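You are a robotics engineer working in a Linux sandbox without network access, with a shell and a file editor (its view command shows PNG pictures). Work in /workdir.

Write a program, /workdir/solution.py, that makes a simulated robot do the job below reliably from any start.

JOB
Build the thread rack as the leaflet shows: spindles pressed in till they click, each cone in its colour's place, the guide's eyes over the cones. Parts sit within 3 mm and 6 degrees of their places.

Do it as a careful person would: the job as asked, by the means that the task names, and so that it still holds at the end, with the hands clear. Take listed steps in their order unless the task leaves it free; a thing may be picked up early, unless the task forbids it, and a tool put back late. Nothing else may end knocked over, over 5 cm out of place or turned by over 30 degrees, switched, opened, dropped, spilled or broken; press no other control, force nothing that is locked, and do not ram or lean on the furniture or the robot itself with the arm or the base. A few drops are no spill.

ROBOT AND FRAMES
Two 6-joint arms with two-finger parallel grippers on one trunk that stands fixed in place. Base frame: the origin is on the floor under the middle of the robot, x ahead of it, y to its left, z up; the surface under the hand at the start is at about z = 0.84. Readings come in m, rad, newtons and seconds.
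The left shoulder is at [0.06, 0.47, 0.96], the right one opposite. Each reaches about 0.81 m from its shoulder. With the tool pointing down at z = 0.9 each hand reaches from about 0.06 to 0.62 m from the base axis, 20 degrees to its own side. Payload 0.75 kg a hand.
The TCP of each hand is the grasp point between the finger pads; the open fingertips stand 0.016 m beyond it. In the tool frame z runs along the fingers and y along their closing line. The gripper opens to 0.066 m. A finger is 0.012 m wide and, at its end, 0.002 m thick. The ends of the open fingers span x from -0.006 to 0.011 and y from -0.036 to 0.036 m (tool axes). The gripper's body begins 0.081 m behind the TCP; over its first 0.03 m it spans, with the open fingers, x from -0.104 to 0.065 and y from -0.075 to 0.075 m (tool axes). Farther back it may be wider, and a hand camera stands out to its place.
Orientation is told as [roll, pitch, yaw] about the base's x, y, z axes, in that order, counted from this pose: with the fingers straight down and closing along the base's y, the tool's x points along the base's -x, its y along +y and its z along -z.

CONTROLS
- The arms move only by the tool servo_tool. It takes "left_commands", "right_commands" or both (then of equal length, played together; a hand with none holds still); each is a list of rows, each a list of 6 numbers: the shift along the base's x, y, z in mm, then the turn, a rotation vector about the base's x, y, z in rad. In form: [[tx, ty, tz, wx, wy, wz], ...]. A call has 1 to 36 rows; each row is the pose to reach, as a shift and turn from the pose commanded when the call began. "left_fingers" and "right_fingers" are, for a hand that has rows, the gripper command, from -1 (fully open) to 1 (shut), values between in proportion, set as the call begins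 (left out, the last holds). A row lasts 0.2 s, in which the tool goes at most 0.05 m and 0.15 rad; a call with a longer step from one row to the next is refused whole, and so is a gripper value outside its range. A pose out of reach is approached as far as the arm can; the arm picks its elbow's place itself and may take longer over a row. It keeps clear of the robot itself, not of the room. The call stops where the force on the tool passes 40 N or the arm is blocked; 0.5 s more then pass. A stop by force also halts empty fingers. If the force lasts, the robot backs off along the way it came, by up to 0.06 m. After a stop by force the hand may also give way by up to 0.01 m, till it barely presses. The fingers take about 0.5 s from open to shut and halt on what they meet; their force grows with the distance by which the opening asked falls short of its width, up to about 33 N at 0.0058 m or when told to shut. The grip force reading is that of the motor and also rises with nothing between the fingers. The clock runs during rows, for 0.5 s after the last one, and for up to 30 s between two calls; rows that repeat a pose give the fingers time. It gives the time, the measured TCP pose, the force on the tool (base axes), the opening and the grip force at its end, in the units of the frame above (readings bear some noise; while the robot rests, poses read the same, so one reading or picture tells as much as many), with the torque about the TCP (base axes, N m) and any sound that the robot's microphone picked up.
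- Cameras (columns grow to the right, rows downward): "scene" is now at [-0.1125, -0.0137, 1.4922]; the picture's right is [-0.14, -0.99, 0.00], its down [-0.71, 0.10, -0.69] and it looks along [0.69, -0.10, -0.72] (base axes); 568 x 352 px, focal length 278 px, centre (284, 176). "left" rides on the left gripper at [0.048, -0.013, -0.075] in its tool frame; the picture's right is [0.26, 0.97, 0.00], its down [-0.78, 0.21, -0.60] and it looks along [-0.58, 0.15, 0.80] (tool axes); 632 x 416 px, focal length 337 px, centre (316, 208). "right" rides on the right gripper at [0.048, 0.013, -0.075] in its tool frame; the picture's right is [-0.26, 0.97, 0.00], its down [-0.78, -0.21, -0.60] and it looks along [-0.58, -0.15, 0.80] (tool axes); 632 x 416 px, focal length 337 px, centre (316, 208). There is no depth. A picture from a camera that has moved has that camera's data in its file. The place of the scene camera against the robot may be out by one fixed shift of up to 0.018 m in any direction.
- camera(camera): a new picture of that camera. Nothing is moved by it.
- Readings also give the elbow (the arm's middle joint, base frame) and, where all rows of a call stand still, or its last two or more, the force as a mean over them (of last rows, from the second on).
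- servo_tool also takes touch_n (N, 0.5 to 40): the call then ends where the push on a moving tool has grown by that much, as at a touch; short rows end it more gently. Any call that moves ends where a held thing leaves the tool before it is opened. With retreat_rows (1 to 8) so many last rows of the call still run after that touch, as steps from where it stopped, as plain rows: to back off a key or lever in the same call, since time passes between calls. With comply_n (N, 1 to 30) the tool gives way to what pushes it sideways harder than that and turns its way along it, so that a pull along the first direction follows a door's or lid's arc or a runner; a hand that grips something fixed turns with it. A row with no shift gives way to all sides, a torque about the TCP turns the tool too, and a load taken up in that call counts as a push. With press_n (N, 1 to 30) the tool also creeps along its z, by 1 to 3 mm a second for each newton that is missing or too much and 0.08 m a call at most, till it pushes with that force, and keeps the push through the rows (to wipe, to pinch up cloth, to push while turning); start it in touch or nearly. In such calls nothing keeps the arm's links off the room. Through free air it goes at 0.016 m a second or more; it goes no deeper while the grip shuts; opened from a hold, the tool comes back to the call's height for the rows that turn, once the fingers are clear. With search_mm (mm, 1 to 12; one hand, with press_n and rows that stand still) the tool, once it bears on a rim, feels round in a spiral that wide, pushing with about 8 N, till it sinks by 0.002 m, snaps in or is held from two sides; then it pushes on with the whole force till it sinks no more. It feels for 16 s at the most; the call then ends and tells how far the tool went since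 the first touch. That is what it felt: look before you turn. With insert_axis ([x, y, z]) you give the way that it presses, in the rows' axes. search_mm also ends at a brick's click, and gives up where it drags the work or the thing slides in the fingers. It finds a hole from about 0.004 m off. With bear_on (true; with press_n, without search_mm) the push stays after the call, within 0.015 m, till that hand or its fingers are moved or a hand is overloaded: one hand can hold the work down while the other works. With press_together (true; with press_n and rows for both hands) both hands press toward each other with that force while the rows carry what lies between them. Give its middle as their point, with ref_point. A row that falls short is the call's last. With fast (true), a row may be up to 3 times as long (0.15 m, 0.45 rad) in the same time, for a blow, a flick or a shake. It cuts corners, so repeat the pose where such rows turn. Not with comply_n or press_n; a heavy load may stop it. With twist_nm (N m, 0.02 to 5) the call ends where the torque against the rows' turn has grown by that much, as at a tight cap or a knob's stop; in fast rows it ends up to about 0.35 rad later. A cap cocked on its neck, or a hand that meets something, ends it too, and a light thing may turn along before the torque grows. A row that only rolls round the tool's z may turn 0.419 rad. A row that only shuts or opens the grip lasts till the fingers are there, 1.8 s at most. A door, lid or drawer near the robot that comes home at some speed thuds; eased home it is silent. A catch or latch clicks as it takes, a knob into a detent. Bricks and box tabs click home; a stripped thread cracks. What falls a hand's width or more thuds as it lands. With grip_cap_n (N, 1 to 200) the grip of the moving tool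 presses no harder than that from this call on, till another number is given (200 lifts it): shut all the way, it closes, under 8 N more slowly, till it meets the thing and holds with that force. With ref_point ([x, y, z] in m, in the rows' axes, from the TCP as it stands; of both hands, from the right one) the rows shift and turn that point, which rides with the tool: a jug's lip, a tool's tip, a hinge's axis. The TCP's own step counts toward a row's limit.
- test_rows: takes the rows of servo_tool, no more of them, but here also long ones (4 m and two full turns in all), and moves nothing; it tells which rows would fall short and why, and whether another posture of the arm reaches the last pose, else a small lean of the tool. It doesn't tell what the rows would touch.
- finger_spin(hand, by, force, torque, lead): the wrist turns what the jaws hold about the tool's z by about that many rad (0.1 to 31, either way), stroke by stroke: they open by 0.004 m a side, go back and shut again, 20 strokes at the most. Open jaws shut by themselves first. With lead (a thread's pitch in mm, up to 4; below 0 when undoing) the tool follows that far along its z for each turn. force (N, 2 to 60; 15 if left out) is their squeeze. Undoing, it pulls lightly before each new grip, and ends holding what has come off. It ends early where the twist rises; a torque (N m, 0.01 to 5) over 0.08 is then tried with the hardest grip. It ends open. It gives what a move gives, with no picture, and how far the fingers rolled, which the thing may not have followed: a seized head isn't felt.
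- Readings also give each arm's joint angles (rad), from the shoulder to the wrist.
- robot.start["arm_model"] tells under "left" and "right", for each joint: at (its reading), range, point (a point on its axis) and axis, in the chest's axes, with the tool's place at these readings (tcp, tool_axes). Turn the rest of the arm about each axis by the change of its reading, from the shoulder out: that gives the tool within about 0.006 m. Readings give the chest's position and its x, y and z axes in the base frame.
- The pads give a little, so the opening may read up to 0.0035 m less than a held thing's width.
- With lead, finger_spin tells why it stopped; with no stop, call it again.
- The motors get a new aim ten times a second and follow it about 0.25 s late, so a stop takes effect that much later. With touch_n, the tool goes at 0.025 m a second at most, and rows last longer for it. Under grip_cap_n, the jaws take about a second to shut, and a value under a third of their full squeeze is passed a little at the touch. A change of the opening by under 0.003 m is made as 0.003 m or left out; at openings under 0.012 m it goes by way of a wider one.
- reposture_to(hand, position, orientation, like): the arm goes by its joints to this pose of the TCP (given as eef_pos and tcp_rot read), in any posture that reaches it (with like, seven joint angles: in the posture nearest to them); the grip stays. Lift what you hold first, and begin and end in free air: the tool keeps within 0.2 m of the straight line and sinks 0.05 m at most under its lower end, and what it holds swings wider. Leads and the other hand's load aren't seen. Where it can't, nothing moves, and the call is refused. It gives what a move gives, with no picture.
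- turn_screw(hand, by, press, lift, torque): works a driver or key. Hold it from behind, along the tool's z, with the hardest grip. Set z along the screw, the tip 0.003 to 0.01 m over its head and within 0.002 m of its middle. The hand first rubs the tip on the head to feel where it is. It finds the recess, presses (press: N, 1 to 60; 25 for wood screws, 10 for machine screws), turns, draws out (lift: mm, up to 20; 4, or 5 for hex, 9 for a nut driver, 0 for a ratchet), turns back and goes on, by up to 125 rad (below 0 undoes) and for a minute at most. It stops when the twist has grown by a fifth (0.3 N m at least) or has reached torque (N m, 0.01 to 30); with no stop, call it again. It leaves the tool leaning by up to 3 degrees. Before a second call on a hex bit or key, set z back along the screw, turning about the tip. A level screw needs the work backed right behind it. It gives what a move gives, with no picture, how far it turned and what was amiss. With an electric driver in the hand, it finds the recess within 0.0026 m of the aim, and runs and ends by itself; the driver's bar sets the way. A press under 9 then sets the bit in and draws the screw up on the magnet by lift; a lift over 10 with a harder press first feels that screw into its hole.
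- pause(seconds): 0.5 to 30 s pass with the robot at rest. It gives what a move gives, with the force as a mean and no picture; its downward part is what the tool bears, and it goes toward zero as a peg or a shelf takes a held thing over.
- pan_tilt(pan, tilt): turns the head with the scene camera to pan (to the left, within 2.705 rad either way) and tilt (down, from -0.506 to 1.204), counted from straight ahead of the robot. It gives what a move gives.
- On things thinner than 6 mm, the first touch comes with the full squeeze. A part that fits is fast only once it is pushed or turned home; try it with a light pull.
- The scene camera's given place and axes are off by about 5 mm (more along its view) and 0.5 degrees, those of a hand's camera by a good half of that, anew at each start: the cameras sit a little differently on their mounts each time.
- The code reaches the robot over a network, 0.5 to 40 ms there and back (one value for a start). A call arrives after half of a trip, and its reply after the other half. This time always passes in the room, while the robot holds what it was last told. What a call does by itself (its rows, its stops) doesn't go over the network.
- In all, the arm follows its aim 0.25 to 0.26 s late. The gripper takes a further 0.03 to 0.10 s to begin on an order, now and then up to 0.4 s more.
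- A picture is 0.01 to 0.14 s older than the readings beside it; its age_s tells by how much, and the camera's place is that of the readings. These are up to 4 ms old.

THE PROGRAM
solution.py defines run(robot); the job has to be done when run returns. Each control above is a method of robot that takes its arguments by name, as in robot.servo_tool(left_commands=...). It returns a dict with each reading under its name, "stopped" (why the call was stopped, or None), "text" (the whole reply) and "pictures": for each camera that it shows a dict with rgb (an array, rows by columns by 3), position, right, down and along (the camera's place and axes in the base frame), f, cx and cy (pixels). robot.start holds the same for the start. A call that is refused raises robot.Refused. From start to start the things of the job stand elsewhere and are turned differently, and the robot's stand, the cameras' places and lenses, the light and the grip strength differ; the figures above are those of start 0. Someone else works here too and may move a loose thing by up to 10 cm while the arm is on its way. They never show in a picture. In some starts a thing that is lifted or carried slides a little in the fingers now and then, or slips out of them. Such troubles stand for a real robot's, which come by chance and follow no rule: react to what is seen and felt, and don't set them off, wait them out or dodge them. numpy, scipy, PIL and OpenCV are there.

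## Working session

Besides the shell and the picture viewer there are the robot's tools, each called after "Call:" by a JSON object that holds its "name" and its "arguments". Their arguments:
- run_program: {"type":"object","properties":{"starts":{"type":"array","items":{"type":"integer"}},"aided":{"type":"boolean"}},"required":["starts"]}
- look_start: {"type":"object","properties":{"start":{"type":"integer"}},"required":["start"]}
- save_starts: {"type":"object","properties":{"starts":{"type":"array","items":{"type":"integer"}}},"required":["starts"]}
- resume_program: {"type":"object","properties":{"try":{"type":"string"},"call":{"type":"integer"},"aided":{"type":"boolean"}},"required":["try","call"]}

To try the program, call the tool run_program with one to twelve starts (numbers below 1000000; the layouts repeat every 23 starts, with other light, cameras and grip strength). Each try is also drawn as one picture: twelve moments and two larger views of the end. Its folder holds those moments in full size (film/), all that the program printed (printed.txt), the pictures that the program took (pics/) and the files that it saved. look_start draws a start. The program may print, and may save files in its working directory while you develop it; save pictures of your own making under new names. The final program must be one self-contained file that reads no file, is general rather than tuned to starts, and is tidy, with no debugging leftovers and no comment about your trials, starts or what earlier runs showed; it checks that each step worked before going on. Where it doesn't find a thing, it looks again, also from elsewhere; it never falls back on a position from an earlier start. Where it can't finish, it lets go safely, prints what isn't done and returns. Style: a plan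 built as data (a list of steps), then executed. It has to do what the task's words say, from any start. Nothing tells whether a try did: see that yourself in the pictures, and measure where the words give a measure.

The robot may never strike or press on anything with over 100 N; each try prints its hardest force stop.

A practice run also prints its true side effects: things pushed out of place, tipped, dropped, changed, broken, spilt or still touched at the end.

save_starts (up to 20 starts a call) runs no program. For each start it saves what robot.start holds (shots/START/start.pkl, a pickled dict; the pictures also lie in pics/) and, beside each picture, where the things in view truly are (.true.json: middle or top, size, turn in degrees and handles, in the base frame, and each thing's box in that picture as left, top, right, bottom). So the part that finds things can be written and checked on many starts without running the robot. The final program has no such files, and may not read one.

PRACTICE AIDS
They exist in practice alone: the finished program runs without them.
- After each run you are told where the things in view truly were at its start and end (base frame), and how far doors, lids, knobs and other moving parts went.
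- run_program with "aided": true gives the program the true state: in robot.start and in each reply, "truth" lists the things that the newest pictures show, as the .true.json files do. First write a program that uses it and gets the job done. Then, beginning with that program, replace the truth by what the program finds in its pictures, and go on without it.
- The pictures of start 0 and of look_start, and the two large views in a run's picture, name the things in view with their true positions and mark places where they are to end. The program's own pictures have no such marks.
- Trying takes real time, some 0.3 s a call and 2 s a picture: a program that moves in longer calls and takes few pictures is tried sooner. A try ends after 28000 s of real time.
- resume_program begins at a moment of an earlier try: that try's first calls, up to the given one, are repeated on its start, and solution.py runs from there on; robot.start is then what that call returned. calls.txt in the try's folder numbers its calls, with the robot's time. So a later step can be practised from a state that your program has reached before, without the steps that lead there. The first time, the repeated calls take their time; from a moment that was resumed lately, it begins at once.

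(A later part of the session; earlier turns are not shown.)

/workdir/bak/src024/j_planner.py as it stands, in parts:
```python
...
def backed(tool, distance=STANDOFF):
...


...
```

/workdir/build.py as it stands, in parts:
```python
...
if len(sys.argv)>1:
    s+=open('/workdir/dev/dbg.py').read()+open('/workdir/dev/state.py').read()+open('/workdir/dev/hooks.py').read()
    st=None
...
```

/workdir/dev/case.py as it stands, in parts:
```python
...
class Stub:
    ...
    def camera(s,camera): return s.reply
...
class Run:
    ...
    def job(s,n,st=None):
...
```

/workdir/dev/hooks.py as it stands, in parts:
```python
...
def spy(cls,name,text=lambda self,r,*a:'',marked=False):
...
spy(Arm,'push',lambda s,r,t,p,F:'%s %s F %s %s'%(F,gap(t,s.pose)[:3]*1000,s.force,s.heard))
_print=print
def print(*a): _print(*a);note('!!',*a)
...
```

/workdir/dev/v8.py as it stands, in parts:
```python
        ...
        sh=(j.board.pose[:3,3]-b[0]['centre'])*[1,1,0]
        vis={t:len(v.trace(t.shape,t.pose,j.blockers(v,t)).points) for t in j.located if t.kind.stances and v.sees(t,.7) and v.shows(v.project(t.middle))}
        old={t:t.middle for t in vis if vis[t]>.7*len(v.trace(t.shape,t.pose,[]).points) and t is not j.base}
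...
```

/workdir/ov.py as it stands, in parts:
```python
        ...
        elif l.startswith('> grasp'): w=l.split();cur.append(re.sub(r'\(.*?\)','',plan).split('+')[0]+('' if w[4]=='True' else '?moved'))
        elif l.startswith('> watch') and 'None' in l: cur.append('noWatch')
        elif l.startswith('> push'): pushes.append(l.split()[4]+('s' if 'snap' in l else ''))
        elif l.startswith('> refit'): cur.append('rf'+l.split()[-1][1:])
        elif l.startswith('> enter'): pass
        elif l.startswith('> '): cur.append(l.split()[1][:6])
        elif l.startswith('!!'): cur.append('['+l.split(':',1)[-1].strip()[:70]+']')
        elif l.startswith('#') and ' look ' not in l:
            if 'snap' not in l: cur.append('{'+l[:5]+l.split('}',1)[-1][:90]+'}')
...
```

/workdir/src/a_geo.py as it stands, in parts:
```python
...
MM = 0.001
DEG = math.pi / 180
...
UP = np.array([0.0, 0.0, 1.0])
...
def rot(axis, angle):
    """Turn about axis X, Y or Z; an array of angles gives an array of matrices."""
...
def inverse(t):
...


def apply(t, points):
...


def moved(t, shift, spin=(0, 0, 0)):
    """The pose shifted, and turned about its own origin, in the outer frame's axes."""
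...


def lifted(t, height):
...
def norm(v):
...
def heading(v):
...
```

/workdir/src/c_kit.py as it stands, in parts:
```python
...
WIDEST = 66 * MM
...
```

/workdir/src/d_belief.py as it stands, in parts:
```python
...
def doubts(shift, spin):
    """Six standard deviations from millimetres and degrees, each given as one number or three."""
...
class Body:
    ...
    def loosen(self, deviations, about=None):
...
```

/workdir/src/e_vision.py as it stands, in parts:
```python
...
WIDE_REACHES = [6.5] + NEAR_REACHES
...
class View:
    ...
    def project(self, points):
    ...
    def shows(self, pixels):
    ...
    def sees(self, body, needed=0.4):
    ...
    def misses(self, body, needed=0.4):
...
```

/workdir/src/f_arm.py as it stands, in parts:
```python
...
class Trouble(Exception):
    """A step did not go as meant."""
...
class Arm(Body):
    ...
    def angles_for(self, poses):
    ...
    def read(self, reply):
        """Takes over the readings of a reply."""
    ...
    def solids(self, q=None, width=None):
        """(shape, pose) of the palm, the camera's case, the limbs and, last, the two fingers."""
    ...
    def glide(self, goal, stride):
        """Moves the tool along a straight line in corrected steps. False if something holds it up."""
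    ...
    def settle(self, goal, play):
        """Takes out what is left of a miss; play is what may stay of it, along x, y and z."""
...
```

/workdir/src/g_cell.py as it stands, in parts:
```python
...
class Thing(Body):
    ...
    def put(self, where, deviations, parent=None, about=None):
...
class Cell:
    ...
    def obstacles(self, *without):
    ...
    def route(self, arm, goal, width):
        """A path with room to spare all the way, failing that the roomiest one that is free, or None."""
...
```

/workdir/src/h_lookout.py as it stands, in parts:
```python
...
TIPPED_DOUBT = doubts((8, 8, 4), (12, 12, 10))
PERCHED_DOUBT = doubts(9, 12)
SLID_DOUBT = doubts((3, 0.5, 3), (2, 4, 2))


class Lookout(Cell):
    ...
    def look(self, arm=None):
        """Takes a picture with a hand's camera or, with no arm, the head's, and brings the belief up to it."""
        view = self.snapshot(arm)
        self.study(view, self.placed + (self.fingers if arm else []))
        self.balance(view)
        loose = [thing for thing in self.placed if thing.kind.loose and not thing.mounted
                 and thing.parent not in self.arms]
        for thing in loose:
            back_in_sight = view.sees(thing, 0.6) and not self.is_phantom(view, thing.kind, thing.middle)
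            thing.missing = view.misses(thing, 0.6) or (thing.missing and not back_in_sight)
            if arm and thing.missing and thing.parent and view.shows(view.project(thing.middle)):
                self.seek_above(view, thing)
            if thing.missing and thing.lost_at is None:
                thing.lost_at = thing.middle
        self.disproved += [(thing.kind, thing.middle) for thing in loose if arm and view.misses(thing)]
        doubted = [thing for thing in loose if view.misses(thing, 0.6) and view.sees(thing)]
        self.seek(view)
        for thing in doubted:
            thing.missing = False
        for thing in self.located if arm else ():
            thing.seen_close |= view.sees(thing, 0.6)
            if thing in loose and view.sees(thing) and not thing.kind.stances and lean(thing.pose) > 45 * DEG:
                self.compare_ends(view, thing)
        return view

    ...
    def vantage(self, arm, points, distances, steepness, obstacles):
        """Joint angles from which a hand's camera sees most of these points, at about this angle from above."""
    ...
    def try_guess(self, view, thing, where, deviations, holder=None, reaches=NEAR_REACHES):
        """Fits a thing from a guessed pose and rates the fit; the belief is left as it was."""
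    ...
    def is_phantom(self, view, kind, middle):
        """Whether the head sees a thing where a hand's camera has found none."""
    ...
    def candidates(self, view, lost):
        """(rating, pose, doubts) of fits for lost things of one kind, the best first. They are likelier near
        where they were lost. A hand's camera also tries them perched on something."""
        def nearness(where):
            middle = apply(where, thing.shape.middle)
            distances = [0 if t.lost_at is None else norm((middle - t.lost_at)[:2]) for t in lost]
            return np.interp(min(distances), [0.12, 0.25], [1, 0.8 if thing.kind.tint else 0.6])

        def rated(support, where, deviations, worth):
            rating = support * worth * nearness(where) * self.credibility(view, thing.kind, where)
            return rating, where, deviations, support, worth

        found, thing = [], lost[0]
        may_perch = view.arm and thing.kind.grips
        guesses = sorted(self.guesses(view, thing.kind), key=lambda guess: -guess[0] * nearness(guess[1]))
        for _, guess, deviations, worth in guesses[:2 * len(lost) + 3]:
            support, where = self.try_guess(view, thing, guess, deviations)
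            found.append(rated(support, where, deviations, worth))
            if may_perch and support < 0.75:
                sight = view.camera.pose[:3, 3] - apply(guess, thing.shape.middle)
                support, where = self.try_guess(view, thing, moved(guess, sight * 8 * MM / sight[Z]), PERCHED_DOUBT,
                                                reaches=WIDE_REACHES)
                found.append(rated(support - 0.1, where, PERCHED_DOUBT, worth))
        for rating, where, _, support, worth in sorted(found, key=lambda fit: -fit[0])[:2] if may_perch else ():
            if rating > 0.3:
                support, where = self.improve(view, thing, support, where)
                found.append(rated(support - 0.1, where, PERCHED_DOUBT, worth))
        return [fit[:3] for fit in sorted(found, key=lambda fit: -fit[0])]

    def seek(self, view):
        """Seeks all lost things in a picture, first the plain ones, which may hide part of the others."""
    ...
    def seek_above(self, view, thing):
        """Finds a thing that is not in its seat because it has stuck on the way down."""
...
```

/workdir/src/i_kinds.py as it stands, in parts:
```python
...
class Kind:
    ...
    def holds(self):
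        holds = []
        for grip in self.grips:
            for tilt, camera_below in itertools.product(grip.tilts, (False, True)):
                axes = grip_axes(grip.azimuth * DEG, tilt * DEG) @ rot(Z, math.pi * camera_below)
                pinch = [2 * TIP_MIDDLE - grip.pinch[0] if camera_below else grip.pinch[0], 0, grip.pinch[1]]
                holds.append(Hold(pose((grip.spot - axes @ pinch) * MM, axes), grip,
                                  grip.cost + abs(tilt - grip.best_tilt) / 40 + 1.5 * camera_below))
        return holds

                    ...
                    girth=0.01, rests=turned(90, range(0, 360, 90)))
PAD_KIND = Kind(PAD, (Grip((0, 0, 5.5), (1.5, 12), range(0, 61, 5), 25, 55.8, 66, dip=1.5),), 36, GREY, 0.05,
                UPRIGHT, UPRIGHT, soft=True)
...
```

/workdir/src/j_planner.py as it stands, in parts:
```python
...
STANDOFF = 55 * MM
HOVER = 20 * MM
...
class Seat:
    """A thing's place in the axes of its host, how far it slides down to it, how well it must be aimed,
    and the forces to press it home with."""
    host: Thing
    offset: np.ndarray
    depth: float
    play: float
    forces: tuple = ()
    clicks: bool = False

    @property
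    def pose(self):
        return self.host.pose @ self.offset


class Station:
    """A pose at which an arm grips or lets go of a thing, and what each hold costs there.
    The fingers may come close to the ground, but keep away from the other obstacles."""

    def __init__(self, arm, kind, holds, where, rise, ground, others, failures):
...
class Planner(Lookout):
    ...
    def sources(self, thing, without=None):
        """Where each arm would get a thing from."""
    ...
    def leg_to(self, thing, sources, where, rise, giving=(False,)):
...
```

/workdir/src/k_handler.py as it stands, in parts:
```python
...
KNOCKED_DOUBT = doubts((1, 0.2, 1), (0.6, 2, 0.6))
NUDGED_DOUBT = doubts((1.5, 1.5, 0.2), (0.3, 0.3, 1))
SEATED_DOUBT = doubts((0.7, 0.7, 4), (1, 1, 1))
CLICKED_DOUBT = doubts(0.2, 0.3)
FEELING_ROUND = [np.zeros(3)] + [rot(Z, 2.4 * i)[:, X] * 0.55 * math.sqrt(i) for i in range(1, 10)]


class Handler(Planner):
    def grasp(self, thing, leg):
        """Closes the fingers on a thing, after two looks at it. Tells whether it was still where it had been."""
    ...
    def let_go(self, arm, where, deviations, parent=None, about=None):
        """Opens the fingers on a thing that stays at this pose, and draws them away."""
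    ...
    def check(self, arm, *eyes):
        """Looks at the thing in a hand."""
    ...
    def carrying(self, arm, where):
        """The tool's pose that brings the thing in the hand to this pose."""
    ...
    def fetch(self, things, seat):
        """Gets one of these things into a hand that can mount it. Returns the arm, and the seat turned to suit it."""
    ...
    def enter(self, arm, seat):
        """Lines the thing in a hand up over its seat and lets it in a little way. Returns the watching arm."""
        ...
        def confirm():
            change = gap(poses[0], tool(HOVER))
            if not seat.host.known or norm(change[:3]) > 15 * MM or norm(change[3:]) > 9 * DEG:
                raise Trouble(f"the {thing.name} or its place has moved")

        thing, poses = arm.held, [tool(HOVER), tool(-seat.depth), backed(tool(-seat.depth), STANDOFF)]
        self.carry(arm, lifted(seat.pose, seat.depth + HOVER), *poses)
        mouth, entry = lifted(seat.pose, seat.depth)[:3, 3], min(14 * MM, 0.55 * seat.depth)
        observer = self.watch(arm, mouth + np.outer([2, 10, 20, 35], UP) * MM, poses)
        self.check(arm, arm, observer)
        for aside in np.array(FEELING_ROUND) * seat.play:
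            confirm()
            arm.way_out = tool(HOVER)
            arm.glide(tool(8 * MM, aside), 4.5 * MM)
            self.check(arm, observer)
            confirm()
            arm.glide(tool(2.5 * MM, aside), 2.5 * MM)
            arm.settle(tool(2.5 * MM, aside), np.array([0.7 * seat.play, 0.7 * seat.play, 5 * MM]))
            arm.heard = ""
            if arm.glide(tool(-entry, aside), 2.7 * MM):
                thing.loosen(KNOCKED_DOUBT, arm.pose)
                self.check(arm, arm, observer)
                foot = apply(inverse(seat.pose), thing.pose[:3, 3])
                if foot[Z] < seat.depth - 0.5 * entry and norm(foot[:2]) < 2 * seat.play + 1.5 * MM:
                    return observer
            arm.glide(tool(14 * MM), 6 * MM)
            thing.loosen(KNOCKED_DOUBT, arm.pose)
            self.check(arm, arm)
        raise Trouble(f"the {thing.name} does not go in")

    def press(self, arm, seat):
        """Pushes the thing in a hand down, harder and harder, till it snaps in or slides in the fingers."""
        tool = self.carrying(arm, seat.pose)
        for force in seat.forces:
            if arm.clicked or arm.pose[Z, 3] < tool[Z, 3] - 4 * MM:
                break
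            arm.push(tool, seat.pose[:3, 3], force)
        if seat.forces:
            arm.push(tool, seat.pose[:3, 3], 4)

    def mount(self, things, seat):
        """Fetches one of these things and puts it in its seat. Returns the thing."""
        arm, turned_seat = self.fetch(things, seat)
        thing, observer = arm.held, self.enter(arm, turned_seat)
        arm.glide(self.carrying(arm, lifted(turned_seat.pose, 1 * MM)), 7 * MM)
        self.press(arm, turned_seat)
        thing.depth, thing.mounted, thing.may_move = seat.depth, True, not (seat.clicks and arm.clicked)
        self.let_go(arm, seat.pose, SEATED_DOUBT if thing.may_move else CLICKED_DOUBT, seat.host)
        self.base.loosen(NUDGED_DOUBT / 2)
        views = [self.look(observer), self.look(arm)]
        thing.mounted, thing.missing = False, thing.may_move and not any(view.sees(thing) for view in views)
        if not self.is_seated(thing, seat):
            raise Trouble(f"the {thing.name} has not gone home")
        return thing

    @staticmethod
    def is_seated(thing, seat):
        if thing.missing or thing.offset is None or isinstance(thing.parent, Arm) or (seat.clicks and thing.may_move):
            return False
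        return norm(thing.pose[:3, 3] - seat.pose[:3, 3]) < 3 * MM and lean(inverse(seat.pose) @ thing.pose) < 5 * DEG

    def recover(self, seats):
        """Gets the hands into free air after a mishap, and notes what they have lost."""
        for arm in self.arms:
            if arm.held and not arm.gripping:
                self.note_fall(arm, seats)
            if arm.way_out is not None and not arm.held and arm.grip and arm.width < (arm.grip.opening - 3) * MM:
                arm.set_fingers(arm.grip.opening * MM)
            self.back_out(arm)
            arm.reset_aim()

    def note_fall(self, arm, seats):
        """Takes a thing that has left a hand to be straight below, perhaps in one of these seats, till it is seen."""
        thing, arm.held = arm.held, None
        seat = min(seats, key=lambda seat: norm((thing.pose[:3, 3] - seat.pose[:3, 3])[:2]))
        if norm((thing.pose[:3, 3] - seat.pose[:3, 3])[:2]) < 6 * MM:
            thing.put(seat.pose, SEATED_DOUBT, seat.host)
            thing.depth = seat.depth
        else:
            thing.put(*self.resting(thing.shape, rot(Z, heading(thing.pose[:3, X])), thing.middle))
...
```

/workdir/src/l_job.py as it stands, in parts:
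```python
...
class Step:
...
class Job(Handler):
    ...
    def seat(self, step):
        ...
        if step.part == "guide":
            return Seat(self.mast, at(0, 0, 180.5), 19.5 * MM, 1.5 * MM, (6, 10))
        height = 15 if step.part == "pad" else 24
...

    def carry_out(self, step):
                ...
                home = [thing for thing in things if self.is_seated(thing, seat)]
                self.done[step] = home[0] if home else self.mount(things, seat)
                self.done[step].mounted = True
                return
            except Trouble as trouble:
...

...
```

```bash
cd /workdir; python3 - <<'E'
p='src/h_lookout.py';s=open(p).read()
old=s[s.index("        for thing in loose:\n            back_in_sight"):s.index("        self.seek(view)\n        for thing in doubted")]
new='''        doubted = [thing for thing in loose if thing.known and view.misses(thing, 0.6) and view.sees(thing)]
        for thing in loose:
            back_in_sight = view.sees(thing, 0.6) and not self.is_phantom(view, thing.kind, thing.middle)
            thing.missing = view.misses(thing, 0.6) or (thing.missing and not back_in_sight)
            if arm and thing.missing and thing.parent and view.shows(view.project(thing.middle)):
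                self.seek_above(view, thing)
            if thing.missing and thing.lost_at is None:
                thing.lost_at = thing.middle
        self.disproved += [(thing.kind, thing.middle) for thing in loose if arm and view.misses(thing)]
'''
s=s.replace(old,new)
old=s[s.index("            if may_perch and support < 0.75:"):s.index("        for rating, where, _, support, worth in sorted(found")]
new='''            sight = view.camera.pose[:3, 3] - apply(guess, thing.shape.middle)
            for height in PERCHES if may_perch and support < 0.75 else ():
                perched = moved(guess, sight * height / sight[Z])
                support, where = self.try_guess(view, thing, perched, PERCHED_DOUBT, reaches=WIDE_REACHES)
                found.append(rated(support - 0.1, where, PERCHED_DOUBT, worth))
'''
s=s.replace(old,new)
s=s.replace("PERCHED_DOUBT = doubts(9, 12)\n","PERCHED_DOUBT = doubts(9, 12)\nPERCHES = (8 * MM, 18 * MM)\n")
open(p,'w').write(s)

p='src/i_kinds.py';s=open(p).read()
s=s.replace("range(0, 61, 5), 25, 55.8","range(0, 51, 5), 25, 55.8").replace("1.5 * camera_below","2.5 * camera_below")
open(p,'w').write(s)

p='src/j_planner.py';s=open(p).read()
s=s.replace('''    and the forces to press it home with."""''','''    and the forces to press it home with. A host that `tips` may be left leaning in its own seat."""''')
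s=s.replace('''    clicks: bool = False

    @property
    def pose(self):
        return self.host.pose @ self.offset
''','''    clicks: bool = False
    tips: bool = False

    @property
    def pose(self):
        return self.host.pose @ self.offset

    def off_plumb(self, thing):
        """The level shift that brings a thing to where this seat is when the host stands upright."""
        return ((self.host.parent.pose @ self.host.offset @ self.offset) - thing.pose)[:3, 3] * [1, 1, 0]
''')
open(p,'w').write(s)

p='src/k_handler.py';s=open(p).read()
old=s[s.index("        self.check(arm, arm, observer)\n        for aside in"):s.index("    def press(")]
new='''        self.check(arm, arm, observer)
        arm.heard = ""
        for aside in np.array(FEELING_ROUND) * seat.play:
            confirm()
            arm.way_out = tool(HOVER)
            arm.glide(tool(8 * MM, aside), 4.5 * MM)
            self.check(arm, observer)
            confirm()
            arm.glide(tool(2.5 * MM, aside), 2.5 * MM)
            arm.settle(tool(2.5 * MM, aside), np.array([0.7 * seat.play, 0.7 * seat.play, 5 * MM]))
            went_down = arm.glide(tool(-entry, aside), 2.7 * MM)
            if arm.clicked:
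                return observer
            if went_down:
                thing.loosen(KNOCKED_DOUBT, arm.pose)
                self.check(arm, arm, observer)
                foot = apply(inverse(seat.pose), thing.pose[:3, 3])
                if foot[Z] < seat.depth - 0.5 * entry and norm(foot[:2]) < 2 * seat.play + 1.5 * MM:
                    return observer
            arm.glide(tool(HOVER), 6 * MM)
            thing.loosen(KNOCKED_DOUBT, arm.pose)
            self.check(arm, arm, observer)
        raise Trouble(f"the {thing.name} does not go in")

'''
s=s.replace(old,new)
old=s[s.index("    def mount("):s.index("    @staticmethod\n    def is_seated")]
new='''    def mount(self, things, seat):
        """Fetches one of these things and puts it in its seat. Returns the thing."""
        arm, turned_seat = self.fetch(things, seat)
        thing, observer = arm.held, self.enter(arm, turned_seat)
        if not arm.clicked:
            arm.glide(self.carrying(arm, lifted(turned_seat.pose, 1 * MM)), 7 * MM)
        self.press(arm, turned_seat)
        self.leave_in_seat(arm, seat, observer)
        return thing

    def leave_in_seat(self, arm, seat, observer):
        """Lets go of a thing that is down in its seat, and makes sure that it stays there."""
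        thing, host = arm.held, seat.host
        if seat.tips:
            against_its_weight = 0.8 * MM * seat.pose[:3, X]
            arm.settle(moved(arm.pose, seat.off_plumb(thing) + against_its_weight), np.array([0.6, 0.6, 5]) * MM)
            host.put(host.parent.pose @ host.offset, LEANING_DOUBT, host.parent)
        thing.depth, thing.mounted, thing.may_move = seat.depth, True, not (seat.clicks and arm.clicked)
        self.let_go(arm, seat.pose, SEATED_DOUBT if thing.may_move else CLICKED_DOUBT, host)
        self.base.loosen(NUDGED_DOUBT / 2)
        views = [self.look(observer), self.look(arm)]
        thing.mounted, thing.missing = False, thing.may_move and not any(view.sees(thing) for view in views)
        if not self.is_seated(thing, seat):
            raise Trouble(f"the {thing.name} has not gone home")

    def straighten(self, thing, seat):
        """Grips a thing in its seat again, as long as the host under it leans."""
        for _ in range(3):
            if norm(seat.off_plumb(thing)) < 2 * MM:
                return
            leg = self.leg_to(thing, self.sources(thing), thing.pose, 0)
            if leg.cost < np.inf and self.grasp(thing, leg):
                leg.arm.way_out = lifted(leg.arm.pose, leg.source.rise)
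                self.check(leg.arm, leg.arm)
                self.leave_in_seat(leg.arm, seat, None)
        if norm(seat.off_plumb(thing)) > 3 * MM:
            raise Trouble(f"the {seat.host.name} leans")

'''
s=s.replace(old,new)
s=s.replace("CLICKED_DOUBT = doubts(0.2, 0.3)\n","CLICKED_DOUBT = doubts(0.2, 0.3)\nLEANING_DOUBT = doubts(0.4, 1.2)\n")
open(p,'w').write(s)

p='src/l_job.py';s=open(p).read()
s=s.replace("1.5 * MM, (6, 10))","1.5 * MM, (6,), tips=True)")
s=s.replace("""                self.done[step] = home[0] if home else self.mount(things, seat)
                self.done[step].mounted = True
""","""                thing = home[0] if home else self.mount(things, seat)
                if seat.tips:
                    self.straighten(thing, seat)
                self.done[step], thing.mounted = thing, True
""")
open(p,'w').write(s)
p='dev/hooks.py';s=open(p).read()
s=s.replace("_print=print","spy(Handler,'leave_in_seat',lambda s,r,a,seat,o:str(seat.off_plumb(s.guide)*1000) if seat.tips else '')\n_print=print")
open(p,'w').write(s)
p='ov.py';s=open(p).read()
s=s.replace("        elif l.startswith('> enter'): pass\n","        elif l.startswith('> enter'): pass\n        elif l.startswith('> leave'): cur+=[l[l.index('['):].replace('  ',' ')] if '[' in l else []\n        elif l.startswith('> watch') : pass\n").replace("cur.append('noWatch')\n","cur.append('noWatch')\n")
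open(p,'w').write(s)
E
cat /tmp/a.txt /tmp/b.txt; cd dev; export OMP_NUM_THREADS=1 OPENBLAS_NUM_THREADS=1; sed -i 's/j.blockers(v,t)).points) for t in j.located/j.blockers(v,t)).points) for t in j.located/' v8.py; cat > /tmp/d.py <<'E'
exec(open('/workdir/dev/case.py').read())
R=Run('031_start56')
j,arm=R.job(85);seat=j.seat(Step('spindle','middle'))
tool=lambda h: j.carrying(arm,moved(seat.pose@pose(rotation=rot(Z,heading(arm.held.pose[:3,0]))),UP*(seat.depth+h)))
poses=[tool(HOVER), tool(-seat.depth), backed(tool(-seat.depth), STANDOFF)]
mouth=lifted(seat.pose, seat.depth)[:3, 3];points=mouth + np.outer([2, 10, 20, 35], UP) * MM
o=arm.partner;print('q',o.q,arm.q)
busy = [solid for q in arm.angles_for(poses) for solid in arm.solids(q, WIDEST)]
_c=clearance
def clearance(*a):
    r=_c(*a);print('clear',np.round(np.percentile(r,[0,50,90,100])*1000,1),len(r));return r
q = j.vantage(o, points, (0.17, 0.21, 0.26, 0.32, 0.4), 62 * DEG, j.obstacles() + busy);print(q)
if q is not None: print(j.route(o,q,WIDEST) is not None)
E
python3 /tmp/d.py | tail -8; REF=228 python3 v6.py 031_start50 235,287,327,395,415
```

```text
('ndle', 'own') 24 before>3.5: 0 after>3.5: 0  1.1s
('ndle', 'obs') 22 before>3.5: 0 after>3.5: 0  0.5s
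('pad', 'own') 24 before>3.5: 2 after>3.5: 2  0.6s
('pad', 'obs') 24 before>3.5: 0 after>3.5: 0  0.7s
('lder', 'own') 24 before>3.5: 0 after>3.5: 0  0.7s
('lder', 'obs') 24 before>3.5: 0 after>3.5: 0  0.3s
('cone', 'own') 24 before>3.5: 1 after>3.5: 1  1.2s
('cone', 'obs') 24 before>3.5: 0 after>3.5: 0  0.3s
('mast', 'own') 9 before>3.5: 1 after>3.5: 1  0.2s
('mast', 'obs') 8 before>3.5: 0 after>3.5: 0  1.0s
('uide', 'own') 8 before>3.5: 0 after>3.5: 0  0.9s
('uide', 'obs') 8 before>3.5: 0 after>3.5: 0  1.7s
('cone', 'own') 15 before>3.5: 15 after>3.5: 0  2.4s
('cone', 'obs') 15 before>3.5: 6 after>3.5: 0  0.3s
clear [-67.  -37.7 -16.5  -9.5] 49
clear [-87.2 -44.4  -9.7  16.7] 48
clear [-67.  -21.1  15.1  30. ] 48
clear [-66.   3.  30.  30.] 48
[-1.3  -0.    2.42  2.34  0.9   0.51]
clear [30. 30. 30. 30.] 2
clear [30. 30. 30. 30.] 27
True
235 14s    LOST pad
287 4s pad80/140ok3 t38   LOST
327 4s    LOST pad
395 12s    LOST pad
415 15s pad82/137ok5 t35   LOST
```

```bash
cd /workdir && wc -l src/*.py && cat build.py && cat src/a_geo.py src/b_solids.py src/c_kit.py
```

```text
   121 src/a_geo.py
   177 src/b_solids.py
   149 src/c_kit.py
    79 src/d_belief.py
   330 src/e_vision.py
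   196 src/f_arm.py
   168 src/g_cell.py
   386 src/h_lookout.py
   108 src/i_kinds.py
   202 src/j_planner.py
   297 src/k_handler.py
   123 src/l_job.py
  2336 total
#!/usr/bin/env python3
"""build.py [experiment.py [run call]] : final build, or dev build with hooks and an experiment"""
import glob,sys,pickle,base64,zlib
s=''.join(open(f).read().rstrip('\n')+'\n\n\n' for f in sorted(glob.glob('/workdir/src/*.py'))).rstrip('\n')+'\n'
if len(sys.argv)>1:
    s+=open('/workdir/dev/dbg.py').read()+open('/workdir/dev/state.py').read()+open('/workdir/dev/hooks.py').read()
    st=None
    if len(sys.argv)>2:
        st=pickle.load(open(glob.glob(f'/workdir/runs/{sys.argv[2]}/states.pkl')[0],'rb'))[int(sys.argv[3])]
    s+='RESUME=pickle.loads(zlib.decompress(base64.b64decode(%r)))\n'%base64.b64encode(zlib.compress(pickle.dumps(st)))
    s+=open('/workdir/dev/'+sys.argv[1]).read()+'\ndef run(robot): dev_run(robot,body)\n'
open('/workdir/solution.py','w').write(s);compile(s,'solution.py','exec');print(s.count('\n'),'lines')
"""Builds the thread rack of the leaflet with a two-armed robot."""
import contextlib
import dataclasses
import functools
import itertools
import math

import cv2
import numpy as np
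from scipy import ndimage, optimize, spatial
from scipy.spatial.transform import Rotation

# ---------------------------------------------------------------------------
# Poses: 4 x 4 matrices in metres
# ---------------------------------------------------------------------------
MM = 0.001
DEG = math.pi / 180
X, Y, Z = range(3)
UP = np.array([0.0, 0.0, 1.0])
TOOL_DOWN = np.diag([-1.0, 1.0, -1.0])


def turn(vector):
    return cv2.Rodrigues(np.asarray(vector, float))[0]


def turn_of(matrix):
    return Rotation.from_matrix(matrix[:3, :3]).as_rotvec()


def rot(axis, angle):
    """Turn about axis X, Y or Z; an array of angles gives an array of matrices."""
    i, j = (axis + 1) % 3, (axis + 2) % 3
    out = np.zeros(np.shape(angle) + (3, 3))
    out[..., axis, axis] = 1
    out[..., i, i] = out[..., j, j] = np.cos(angle)
    out[..., j, i] = np.sin(angle)
    out[..., i, j] = -out[..., j, i]
    return out


def pose(place=(0, 0, 0), rotation=None):
    out = np.eye(4)
    out[:3, 3] = place
    if rotation is not None:
        out[:3, :3] = rotation
    return out


def inverse(t):
    return pose(-t[:3, :3].T @ t[:3, 3], t[:3, :3].T)


def apply(t, points):
    return np.asarray(points, float) @ t[:3, :3].T + t[:3, 3]


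def moved(t, shift, spin=(0, 0, 0)):
    """The pose shifted, and turned about its own origin, in the outer frame's axes."""
    return pose(t[:3, 3] + shift, turn(spin) @ t[:3, :3])


def lifted(t, height):
    return moved(t, UP * height)


def backed(tool, distance):
    return tool @ pose((0, 0, -distance))


def gap(a, b):
    """Shift and turn that take pose a to pose b."""
    return np.r_[b[:3, 3] - a[:3, 3], turn_of(b[:3, :3] @ a[:3, :3].T)]


def small_move(six):
    return pose(six[:3], turn(six[3:]))


def adjoint(t):
    """Takes a small shift and turn from a pose's own axes to the outer frame."""
    out = np.zeros((6, 6))
    out[:3, :3] = out[3:, 3:] = t[:3, :3]
    out[:3, 3:] = np.cross(t[:3, 3], t[:3, :3].T).T
    return out


def between(a, b, count):
    """Poses on the straight way from a to b, without a."""
    step = gap(a, b) / count
    return [moved(a, step[:3] * i, step[3:] * i) for i in range(1, count + 1)]


def norm(v):
    return np.sqrt(np.square(v).sum(-1))


def unit(v):
    v = np.asarray(v, float)
    return v / np.maximum(norm(v), 1e-12)[..., None]


def swing(a, b):
    """The shortest turn, as a vector, that takes direction a to direction b."""
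    axis = np.cross(a, b)
    return unit(axis) * math.atan2(norm(axis), np.dot(a, b))


def lean(t):
    """Angle between a pose's z axis and the vertical."""
    return math.acos(np.clip(t[2, 2], -1, 1))


def heading(v):
    return math.atan2(v[1], v[0])


def wrap(a, period=2 * math.pi):
    return (a + period / 2) % period - period / 2


# ---------------------------------------------------------------------------
# Solids and the shapes made of them (sizes in mm)
# ---------------------------------------------------------------------------
def thinned(points, spacing):
    return points[np.unique(np.round(points / spacing), axis=0, return_index=True)[1]]


class Hull:
    """A convex solid, given by its corners."""

    def __init__(self, corners):
        self.corners = np.array(corners, float) * MM
        hull = spatial.ConvexHull(self.corners)
        self.planes = np.unique(hull.equations.round(7), axis=0)
        self.faces = self.corners[hull.simplices]

    def skin(self, spacing):
        """Points all over the surface."""
        points = []
        for face in self.faces:
            n = int(norm(face - face[[1, 2, 0]]).max() / spacing * 2) + 1
            shares = [(i, j, n - i - j) for i in range(n + 1) for j in range(n + 1 - i)]
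            points.append(np.array(shares) @ face / n)
        return np.vstack([self.corners, thinned(np.vstack(points), spacing)])

    def distance(self, points):
        return (points @ self.planes[:, :3].T + self.planes[:, 3]).max(1)

    def hides(self, points, eye, margin):
        """Whether the line from each point to the eye passes through the solid."""
        start = points @ self.planes[:, :3].T + self.planes[:, 3] - margin
        rate = (eye - points) @ self.planes[:, :3].T
        cut = -start / np.where(np.abs(rate) < 1e-12, 1e-12, rate)
        entering = rate <= -1e-12
        return (np.where(entering, cut, 0).max(1, initial=0)
                < np.where(entering, 1, cut).min(1, initial=1))


def block(x0, x1, y0, y1, z0, z1):
    return Hull(list(itertools.product((x0, x1), (y0, y1), (z0, z1))))


class Frustum:
    """A cut cone along z, with radius r0 at z0 and r1 at z1, and perhaps a bore."""

    def __init__(self, z0, r0, z1, r1, bore=0.0, at=(0, 0)):
        self.z0, self.r0, self.z1, self.r1, self.bore = np.array([z0, r0, z1, r1, bore]) * MM
        self.at = np.array([*at, 0.0]) * MM
        self.slope = (self.r1 - self.r0) / (self.z1 - self.z0)
        self.corners = np.vstack([circle(z, r, at, 16)[0] for z, r in ((z0, r0), (z1, r1))])

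    def radius(self, z):
        return self.r0 + self.slope * (z - self.z0)

    def skin(self, spacing):
        rings = [(z, self.radius(z)) for z in np.linspace(self.z0, self.z1, int((self.z1 - self.z0) / spacing) + 2)]
        rings += [(z, r) for z in (self.z0, self.z1) for r in np.arange(0, self.radius(z) - spacing / 2, 1.5 * spacing)]
        return np.vstack([circle(z / MM, r / MM, self.at / MM, int(6 * r / spacing) + 4)[0] for z, r in rings])

    def distance(self, points):
        p = points - self.at
        out = norm(p[:, :2]) - self.radius(np.clip(p[:, 2], self.z0, self.z1))
        return np.maximum(out, np.maximum(self.z0 - p[:, 2], p[:, 2] - self.z1))

    def hides(self, points, eye, margin):
        p, ray = points - self.at, eye - points
        rise = np.where(np.abs(ray[:, 2]) < 1e-9, 1e-9, ray[:, 2])
        ends = np.sort([(self.z0 - margin - p[:, 2]) / rise, (self.z1 + margin - p[:, 2]) / rise], axis=0)
        near, far = np.clip(ends, 0, 1)
        r, growth = self.radius(p[:, 2]) + margin, self.slope * rise
        a = (ray[:, :2] ** 2).sum(1) - growth ** 2
        b = (p[:, :2] * ray[:, :2]).sum(1) - r * growth
        steps = np.array([near, far, np.clip(-b / np.maximum(a, 1e-12), near, far)])
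        off_axis = norm(p[:, :2] + steps[..., None] * ray[:, :2])
        inside = (off_axis < r + steps * growth).any(0)
        return (near < far) & inside & (off_axis.max(0) > self.bore - margin)

    def outline(self, eye, count):
        """The two lines along which the side turns away from the eye."""
        e = eye - self.at
        ratio = self.radius(e[2]) / max(math.hypot(e[0], e[1]), 1e-9)
        if abs(ratio) >= 1:
            return []
        angles = heading(e) + np.array([-1, 1]) * math.acos(ratio)
        return [segment(*((self.at + [r * math.cos(a), r * math.sin(a), z]) / MM
                          for z, r in ((self.z0, self.r0), (self.z1, self.r1))), count) for a in angles]


class Ball:
    def __init__(self, r):
        self.r = r * MM
        self.corners = np.vstack([np.eye(3), -np.eye(3)]) * self.r

    def distance(self, points):
        return norm(points) - self.r

    def hides(self, points, eye, margin):
        ray = eye - points
        nearest = np.clip(-(points * ray).sum(1) / (ray ** 2).sum(1), 0, 1)
        return norm(points + nearest[:, None] * ray) < self.r + margin


def segment(a, b, count=None):
    """Points on a straight edge, and its direction at each."""
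    a, b = np.array(a, float), np.array(b, float)
    count = count or int(np.clip(norm(b - a) / 1.5, 5, 60))
    share = (np.arange(count) + 1) / (count + 1)
    return (a + share[:, None] * (b - a)) * MM, np.tile(unit(b - a), (count, 1))


def circle(z, r, at=(0, 0), count=None):
    count = count or int(np.clip(r * 4, 24, 72))
    a = np.arange(count) * 2 * math.pi / count
    points = np.c_[at[0] + r * np.cos(a), at[1] + r * np.sin(a), np.full(count, z)]
    return points * MM, np.c_[-np.sin(a), np.cos(a), np.zeros(count)]


def rectangle(x0, x1, y0, y1, z):
    corners = [(x0, y0, z), (x1, y0, z), (x1, y1, z), (x0, y1, z)]
    return [segment(corners[i - 1], corners[i]) for i in range(4)]


def uprights(x0, x1, y0, y1, z0, z1):
    return [segment((x, y, z0), (x, y, z1)) for x in (x0, x1) for y in (y0, y1)]


def block_edges(x0, x1, y0, y1, z0, z1):
    return rectangle(x0, x1, y0, y1, z0) + rectangle(x0, x1, y0, y1, z1) + uprights(x0, x1, y0, y1, z0, z1)


class Shape:
    """A kind of thing: its solids, its sharp edges, and the round sides that show an outline."""

    def __init__(self, solids, edges=(), sides=()):
        self.solids, self.edges, self.sides = solids, list(edges), sides
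        self.corners = np.vstack([s.corners for s in solids])
        self.middle = (self.corners.min(0) + self.corners.max(0)) / 2
        self.size = norm(self.corners - self.middle).max()
        self.height = self.corners[:, Z].max()

    def skin(self):
        return np.vstack([s.skin(7 * MM) for s in self.solids])

    def contour(self, eye):
        """Points, directions and edge numbers of all that may show as an edge from the eye."""
        lines = list(self.edges)
        for side in self.sides:
            lines += side.outline(eye, int(np.clip((side.z1 - side.z0) / (2 * MM), 4, 40)))
        return (np.vstack([p for p, _ in lines]), np.vstack([d for _, d in lines]),
                np.concatenate([np.full(len(p), i) for i, (p, _) in enumerate(lines)]))

    def hides(self, points, eye, margin):
        hidden = np.zeros(len(points), bool)
        ray, offset = unit(eye - points), self.middle - points
        near = (offset ** 2).sum(1) - (offset * ray).sum(1) ** 2 < (self.size + abs(margin) * 2) ** 2
        if near.any():
            hidden[near] = np.any([s.hides(points[near], eye, margin) for s in self.solids], axis=0)
        return hidden

    def distance(self, points):
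        return np.min([s.distance(points) for s in self.solids], axis=0)


class Squashed(Shape):
    """A soft shape as it looks when it is pressed together along a direction, to a share of its width."""

    def __init__(self, shape, direction, share):
        super().__init__(shape.solids, shape.edges, shape.sides)
        self.press, self.release = (np.eye(3) + (s - 1) * np.outer(direction, direction) for s in (share, 1 / share))

    def contour(self, eye):
        points, directions, lines = super().contour(eye @ self.release)
        return points @ self.press, directions @ self.press, lines

    def hides(self, points, eye, margin):
        return super().hides(points @ self.release, eye @ self.release, margin)
# ---------------------------------------------------------------------------
# The kit. Each shape has its origin in the middle of its foot.
# ---------------------------------------------------------------------------
TABLE = 0.84
BOARD_TOP = TABLE + 11 * MM
BOARD_HALF = np.array([150, 360]) * MM
TABLE_AREA = np.array([[-210, -600], [280, 600]]) * MM
STAND_PLACES = [(-95, 180), (0, 180), (95, 180)]
MAST_BLOCK_PLACE = (50, 325)
BASE_TOP = 18
HOLE_PLACES = {"left": (-22, 85), "middle": (-22, 0), "right": (-22, -85)}
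SOCKET_PLACE = (42, 0)


def round_shape(solids, rims):
    return Shape(solids, [circle(z, r) for z, r in rims], solids)


def make_base():
    slab = (-60, 60, -125, 125, 0, BASE_TOP)
    x = SOCKET_PLACE[0]
    socket = (x - 13.7, x + 13.7, -13.7, 13.7, BASE_TOP, 44)
    edges = block_edges(*slab) + block_edges(*socket) + rectangle(x - 6.6, x + 6.6, -6.6, 6.6, 44)
    return Shape([block(*slab), block(*socket)], edges + [circle(BASE_TOP, 5.35, at) for at in HOLE_PLACES.values()])


def make_guide():
    hub, bar = (-10.7, 10.7, -10.7, 10.7, 0, 21.7), (-4.5, 4.5, -91.3, 91.3, 0.5, 11.5)
    solids, edges = [block(*hub), block(*bar)], block_edges(*hub) + block_edges(*bar)
    for _, y in HOLE_PLACES.values():
        solids += [Frustum(1.5, 8.4, 4.5, 8.4, 5, (-64, y)), block(-56, -4.5, y - 1.3, y + 1.3, 1.7, 4.3)]
        edges += [circle(3, 8.9, (-64, y)), circle(3, 4.6, (-64, y))]
    return Shape(solids, edges)


BOARD = Shape([block(-150, 150, -360, 360, -11, 0)], rectangle(-148.3, 148.3, -358.3, 358.3, 0))
TABLE_TOP = Shape([block(-212, 470, -610, 610, -100, -11)])
STAND = round_shape([Frustum(0, 13.9, 19.5, 13.9)], [(0, 13.9), (19.5, 13.9)])
MAST_BLOCK = Shape([block(-20, 20, -20, 20, 0, 29.5)], block_edges(-20, 20, -20, 20, 0, 29.5))
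LEAFLET = Shape([block(-60, 60, -170, 170, 0, 280)])
BASE = make_base()
GUIDE = make_guide()
SPINDLE = round_shape([Frustum(0, 5, 84, 5), Frustum(84, 5, 90, 3.4)], [(0, 5), (84, 5), (90, 3.4)])
PAD = round_shape([Frustum(0, 27.9, 9, 27.9, 5.6)], [(0, 27.9), (9, 27.9), (9, 5.6), (0, 5.6)])
HOLDER = round_shape([Frustum(0, 18.9, 36, 14.5, 5.55)], [(0, 18.9), (36, 14.5), (36, 5.55), (0, 5.55)])
CONE = round_shape([Frustum(0, 23.5, 9.5, 22.4), Frustum(9.5, 27.7, 97, 19), Frustum(97, 10.3, 106, 9.5, 6.9)],
                   [(0, 23.5), (9.5, 27.7), (97, 19), (97, 10.3), (106, 9.5), (106, 6.9), (0, 20.9)])
MAST = Shape([block(-6, 6, -6, 6, 0, 196), block(-4.5, 4.5, -4.5, 4.5, 196, 200)],
             block_edges(-6, 6, -6, 6, 0, 196) + rectangle(-4.5, 4.5, -4.5, 4.5, 200))

# ---------------------------------------------------------------------------
# The robot's build
# ---------------------------------------------------------------------------
SIDES = {"left": 1, "right": -1}
SHOULDER = np.array([0.06, 0.47, 0.96])
UPPER_ARM, FOREARM, HAND = np.array([0.06, 0.0, 0.3]), 0.3, 0.1997
WRIST_TO_TOOL = rot(Y, math.pi / 2)
LOWEST = np.array([-2.0, -1.5, 0.42, -2.97, 0.14, -2.97])
HIGHEST = np.array([2.0, 1.15, 2.7, 2.97, 2.1, 2.97])
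WIDEST = 66 * MM
PADS_GIVE = 1.3 * MM
DECK = Shape([block(-200, 220, -700, 700, 600, 835)])
CAMERA_AXES = np.array([[-0.2562, 0.9666, 0], [-0.7758, -0.2056, -0.5965], [-0.5766, -0.1528, 0.8026]]).T


def make_finger(side):
    """One finger in the tool's axes, with the gripper shut."""
    def mirrored(points):
        return [(x, side * y, z) for x, y, z in points]

    a, b, inner, lower, outer = mirrored([(9.54, 0.32, 16.35), (-0.56, -0.05, 15.44), (18.75, 5.7, -35),
                                          (-18.54, 4.93, -35), (20.12, 21.91, -35)])
    blade = [a, b, inner, lower, outer] + mirrored([(-0.5, 1.5, 15.4), (-18.5, 21.9, -35)])
    root = mirrored((x, y, z) for x, z in ((19, -35), (27.5, -45), (28.8, -52), (24, -59), (-18.5, -35), (-24, -59))
                    for y in (1.6 - 0.1 * z, 7 - 0.43 * z))
    slide = mirrored(itertools.product((-22, 20), (3, 34), (-59, -83)))
    return Shape([Hull(blade), Hull(root), Hull(slide)], [segment(a, b, 6), segment(b, lower), segment(a, outer)])


FINGERS = {side: make_finger(side) for side in (1, -1)}
PALM = Shape([block(-30, 26, -75, 75, -111, -83), block(-30, 30, -30, 30, -175, -111),
              Hull([(x, y, z) for y in (-23, 23) for x, z in ((-102, -95), (-112, -117), (-100, -135), (-70, -150),
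                                                               (-30, -150), (-30, -111))])])
CAMERA_CASES = {side: Shape([block(26, 67, -side * 27, -side * 2, -102, -74)]) for side in (1, -1)}
LIMB_SHARES = np.array([0, 0.3, 0.55, 0.8, 1, 1.2, 1.35, 1.5, 1.65, 1.78, 1.9, 2, 2.2])
LIMB_WEIGHTS = np.clip(1 - np.abs(LIMB_SHARES[:, None] - np.arange(4)), 0, 1)
LIMB_BALLS = [Shape([Ball(r)]) for r in (90, 60, 60, 65, 70, 55, 40, 40, 45, 55, 55, 50, 45)]


def camera_mount(side):
    """Where a hand's camera is meant to sit, in the tool's axes."""
    mirror = np.diag([1, -side, 1])
    axes = Rotation.from_matrix(mirror @ CAMERA_AXES @ np.diag([-side, 1, 1])).as_matrix()
    return pose((0.048, -side * 0.013, -0.075), axes)


def links(shoulder, q):
    """For joint angles (..., 6): the tool's pose, the joints' axes, and shoulder, elbow, wrist and TCP."""
    q = np.asarray(q, float)
    upper = rot(Z, q[..., 0]) @ rot(Y, q[..., 1])
    fore = upper @ rot(Y, q[..., 2] - math.pi / 2) @ rot(X, q[..., 3])
    hand = fore @ rot(Y, q[..., 4]) @ rot(X, q[..., 5])
    elbow = shoulder + upper @ UPPER_ARM
    wrist = elbow + fore[..., X] * FOREARM
    tool = np.zeros(q.shape[:-1] + (4, 4))
    tool[..., :3, :3], tool[..., :3, 3], tool[..., 3, 3] = hand @ WRIST_TO_TOOL, wrist + hand[..., X] * HAND, 1
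    zero = np.zeros_like(elbow)
    axes = np.stack([zero + UP, upper[..., Y], upper[..., Y], fore[..., X], fore[..., Y], hand[..., X]], -2)
    return tool, axes, np.stack([zero + shoulder, elbow, wrist, tool[..., :3, 3]], -2)


def joint_angles(shoulder, tool):
    """Joint angles for tool poses (..., 4, 4), elbow up; a pose out of reach gets a straight arm."""
    wrist = tool[..., :3, 3] - HAND * tool[..., :3, Z] - shoulder
    upper, crook, span = norm(UPPER_ARM), math.atan2(UPPER_ARM[X], UPPER_ARM[Z]), norm(wrist)
    bend = np.arccos(np.clip((span ** 2 - upper ** 2 - FOREARM ** 2) / (2 * upper * FOREARM), -1, 1))
    rise = np.arcsin(wrist[..., Z] / span) + np.arctan2(FOREARM * np.sin(bend), upper + FOREARM * np.cos(bend))
    waist = np.arctan2(wrist[..., Y], wrist[..., X])
    m = np.swapaxes(rot(Z, waist) @ rot(Y, bend - rise), -1, -2) @ tool[..., :3, :3] @ WRIST_TO_TOOL.T
    return np.stack([waist, math.pi / 2 - crook - rise, bend + crook, np.arctan2(m[..., 1, 0], -m[..., 2, 0]),
                     np.arccos(np.clip(m[..., 0, 0], -1, 1)), np.arctan2(m[..., 0, 1], m[..., 0, 2])], -1)


def joint_twists(shoulder, q):
    """Shift (of the origin) and turn that one radian of each joint gives: (..., 6 joints, 6)."""
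    _, axes, points = links(shoulder, q)
    return np.concatenate([np.cross(points[..., [0, 0, 1, 2, 2, 2], :], axes), axes], -1)


def weight_torques(shoulder, q):
    """Torque of the arm's own weight about each joint, in N m."""
    tool, _, points = links(shoulder, q)
    middles = np.stack([0.32 * points[..., 0, :] + 0.68 * points[..., 1, :], points[..., 1:3, :].mean(-2),
                        tool[..., :3, :] @ np.array([-0.008, 0, -0.11, 1])], -2)
    carried = np.array([[0, 0, 0], [1, 1, 1], [0, 1, 1], [0, 0, 1], [0, 0, 1], [0, 0, 1]]) * [7.8, 7.4, 6.4]
    twists, moments = joint_twists(shoulder, q), carried @ middles
    return twists[..., 4] * moments[..., X] - twists[..., 3] * moments[..., Y] - twists[..., Z] * carried.sum(1)


def joint_room(q):
    """How far the joint nearest to its limit is from it."""
    return np.minimum(q - LOWEST, HIGHEST - q).min(-1)


def grip_axes(azimuth, tilt):
    """The tool's axes with level fingers and the camera on top, leaning from straight down by tilt."""
    return rot(Z, azimuth) @ rot(Y, -tilt) @ np.diag([1.0, -1.0, -1.0])
```

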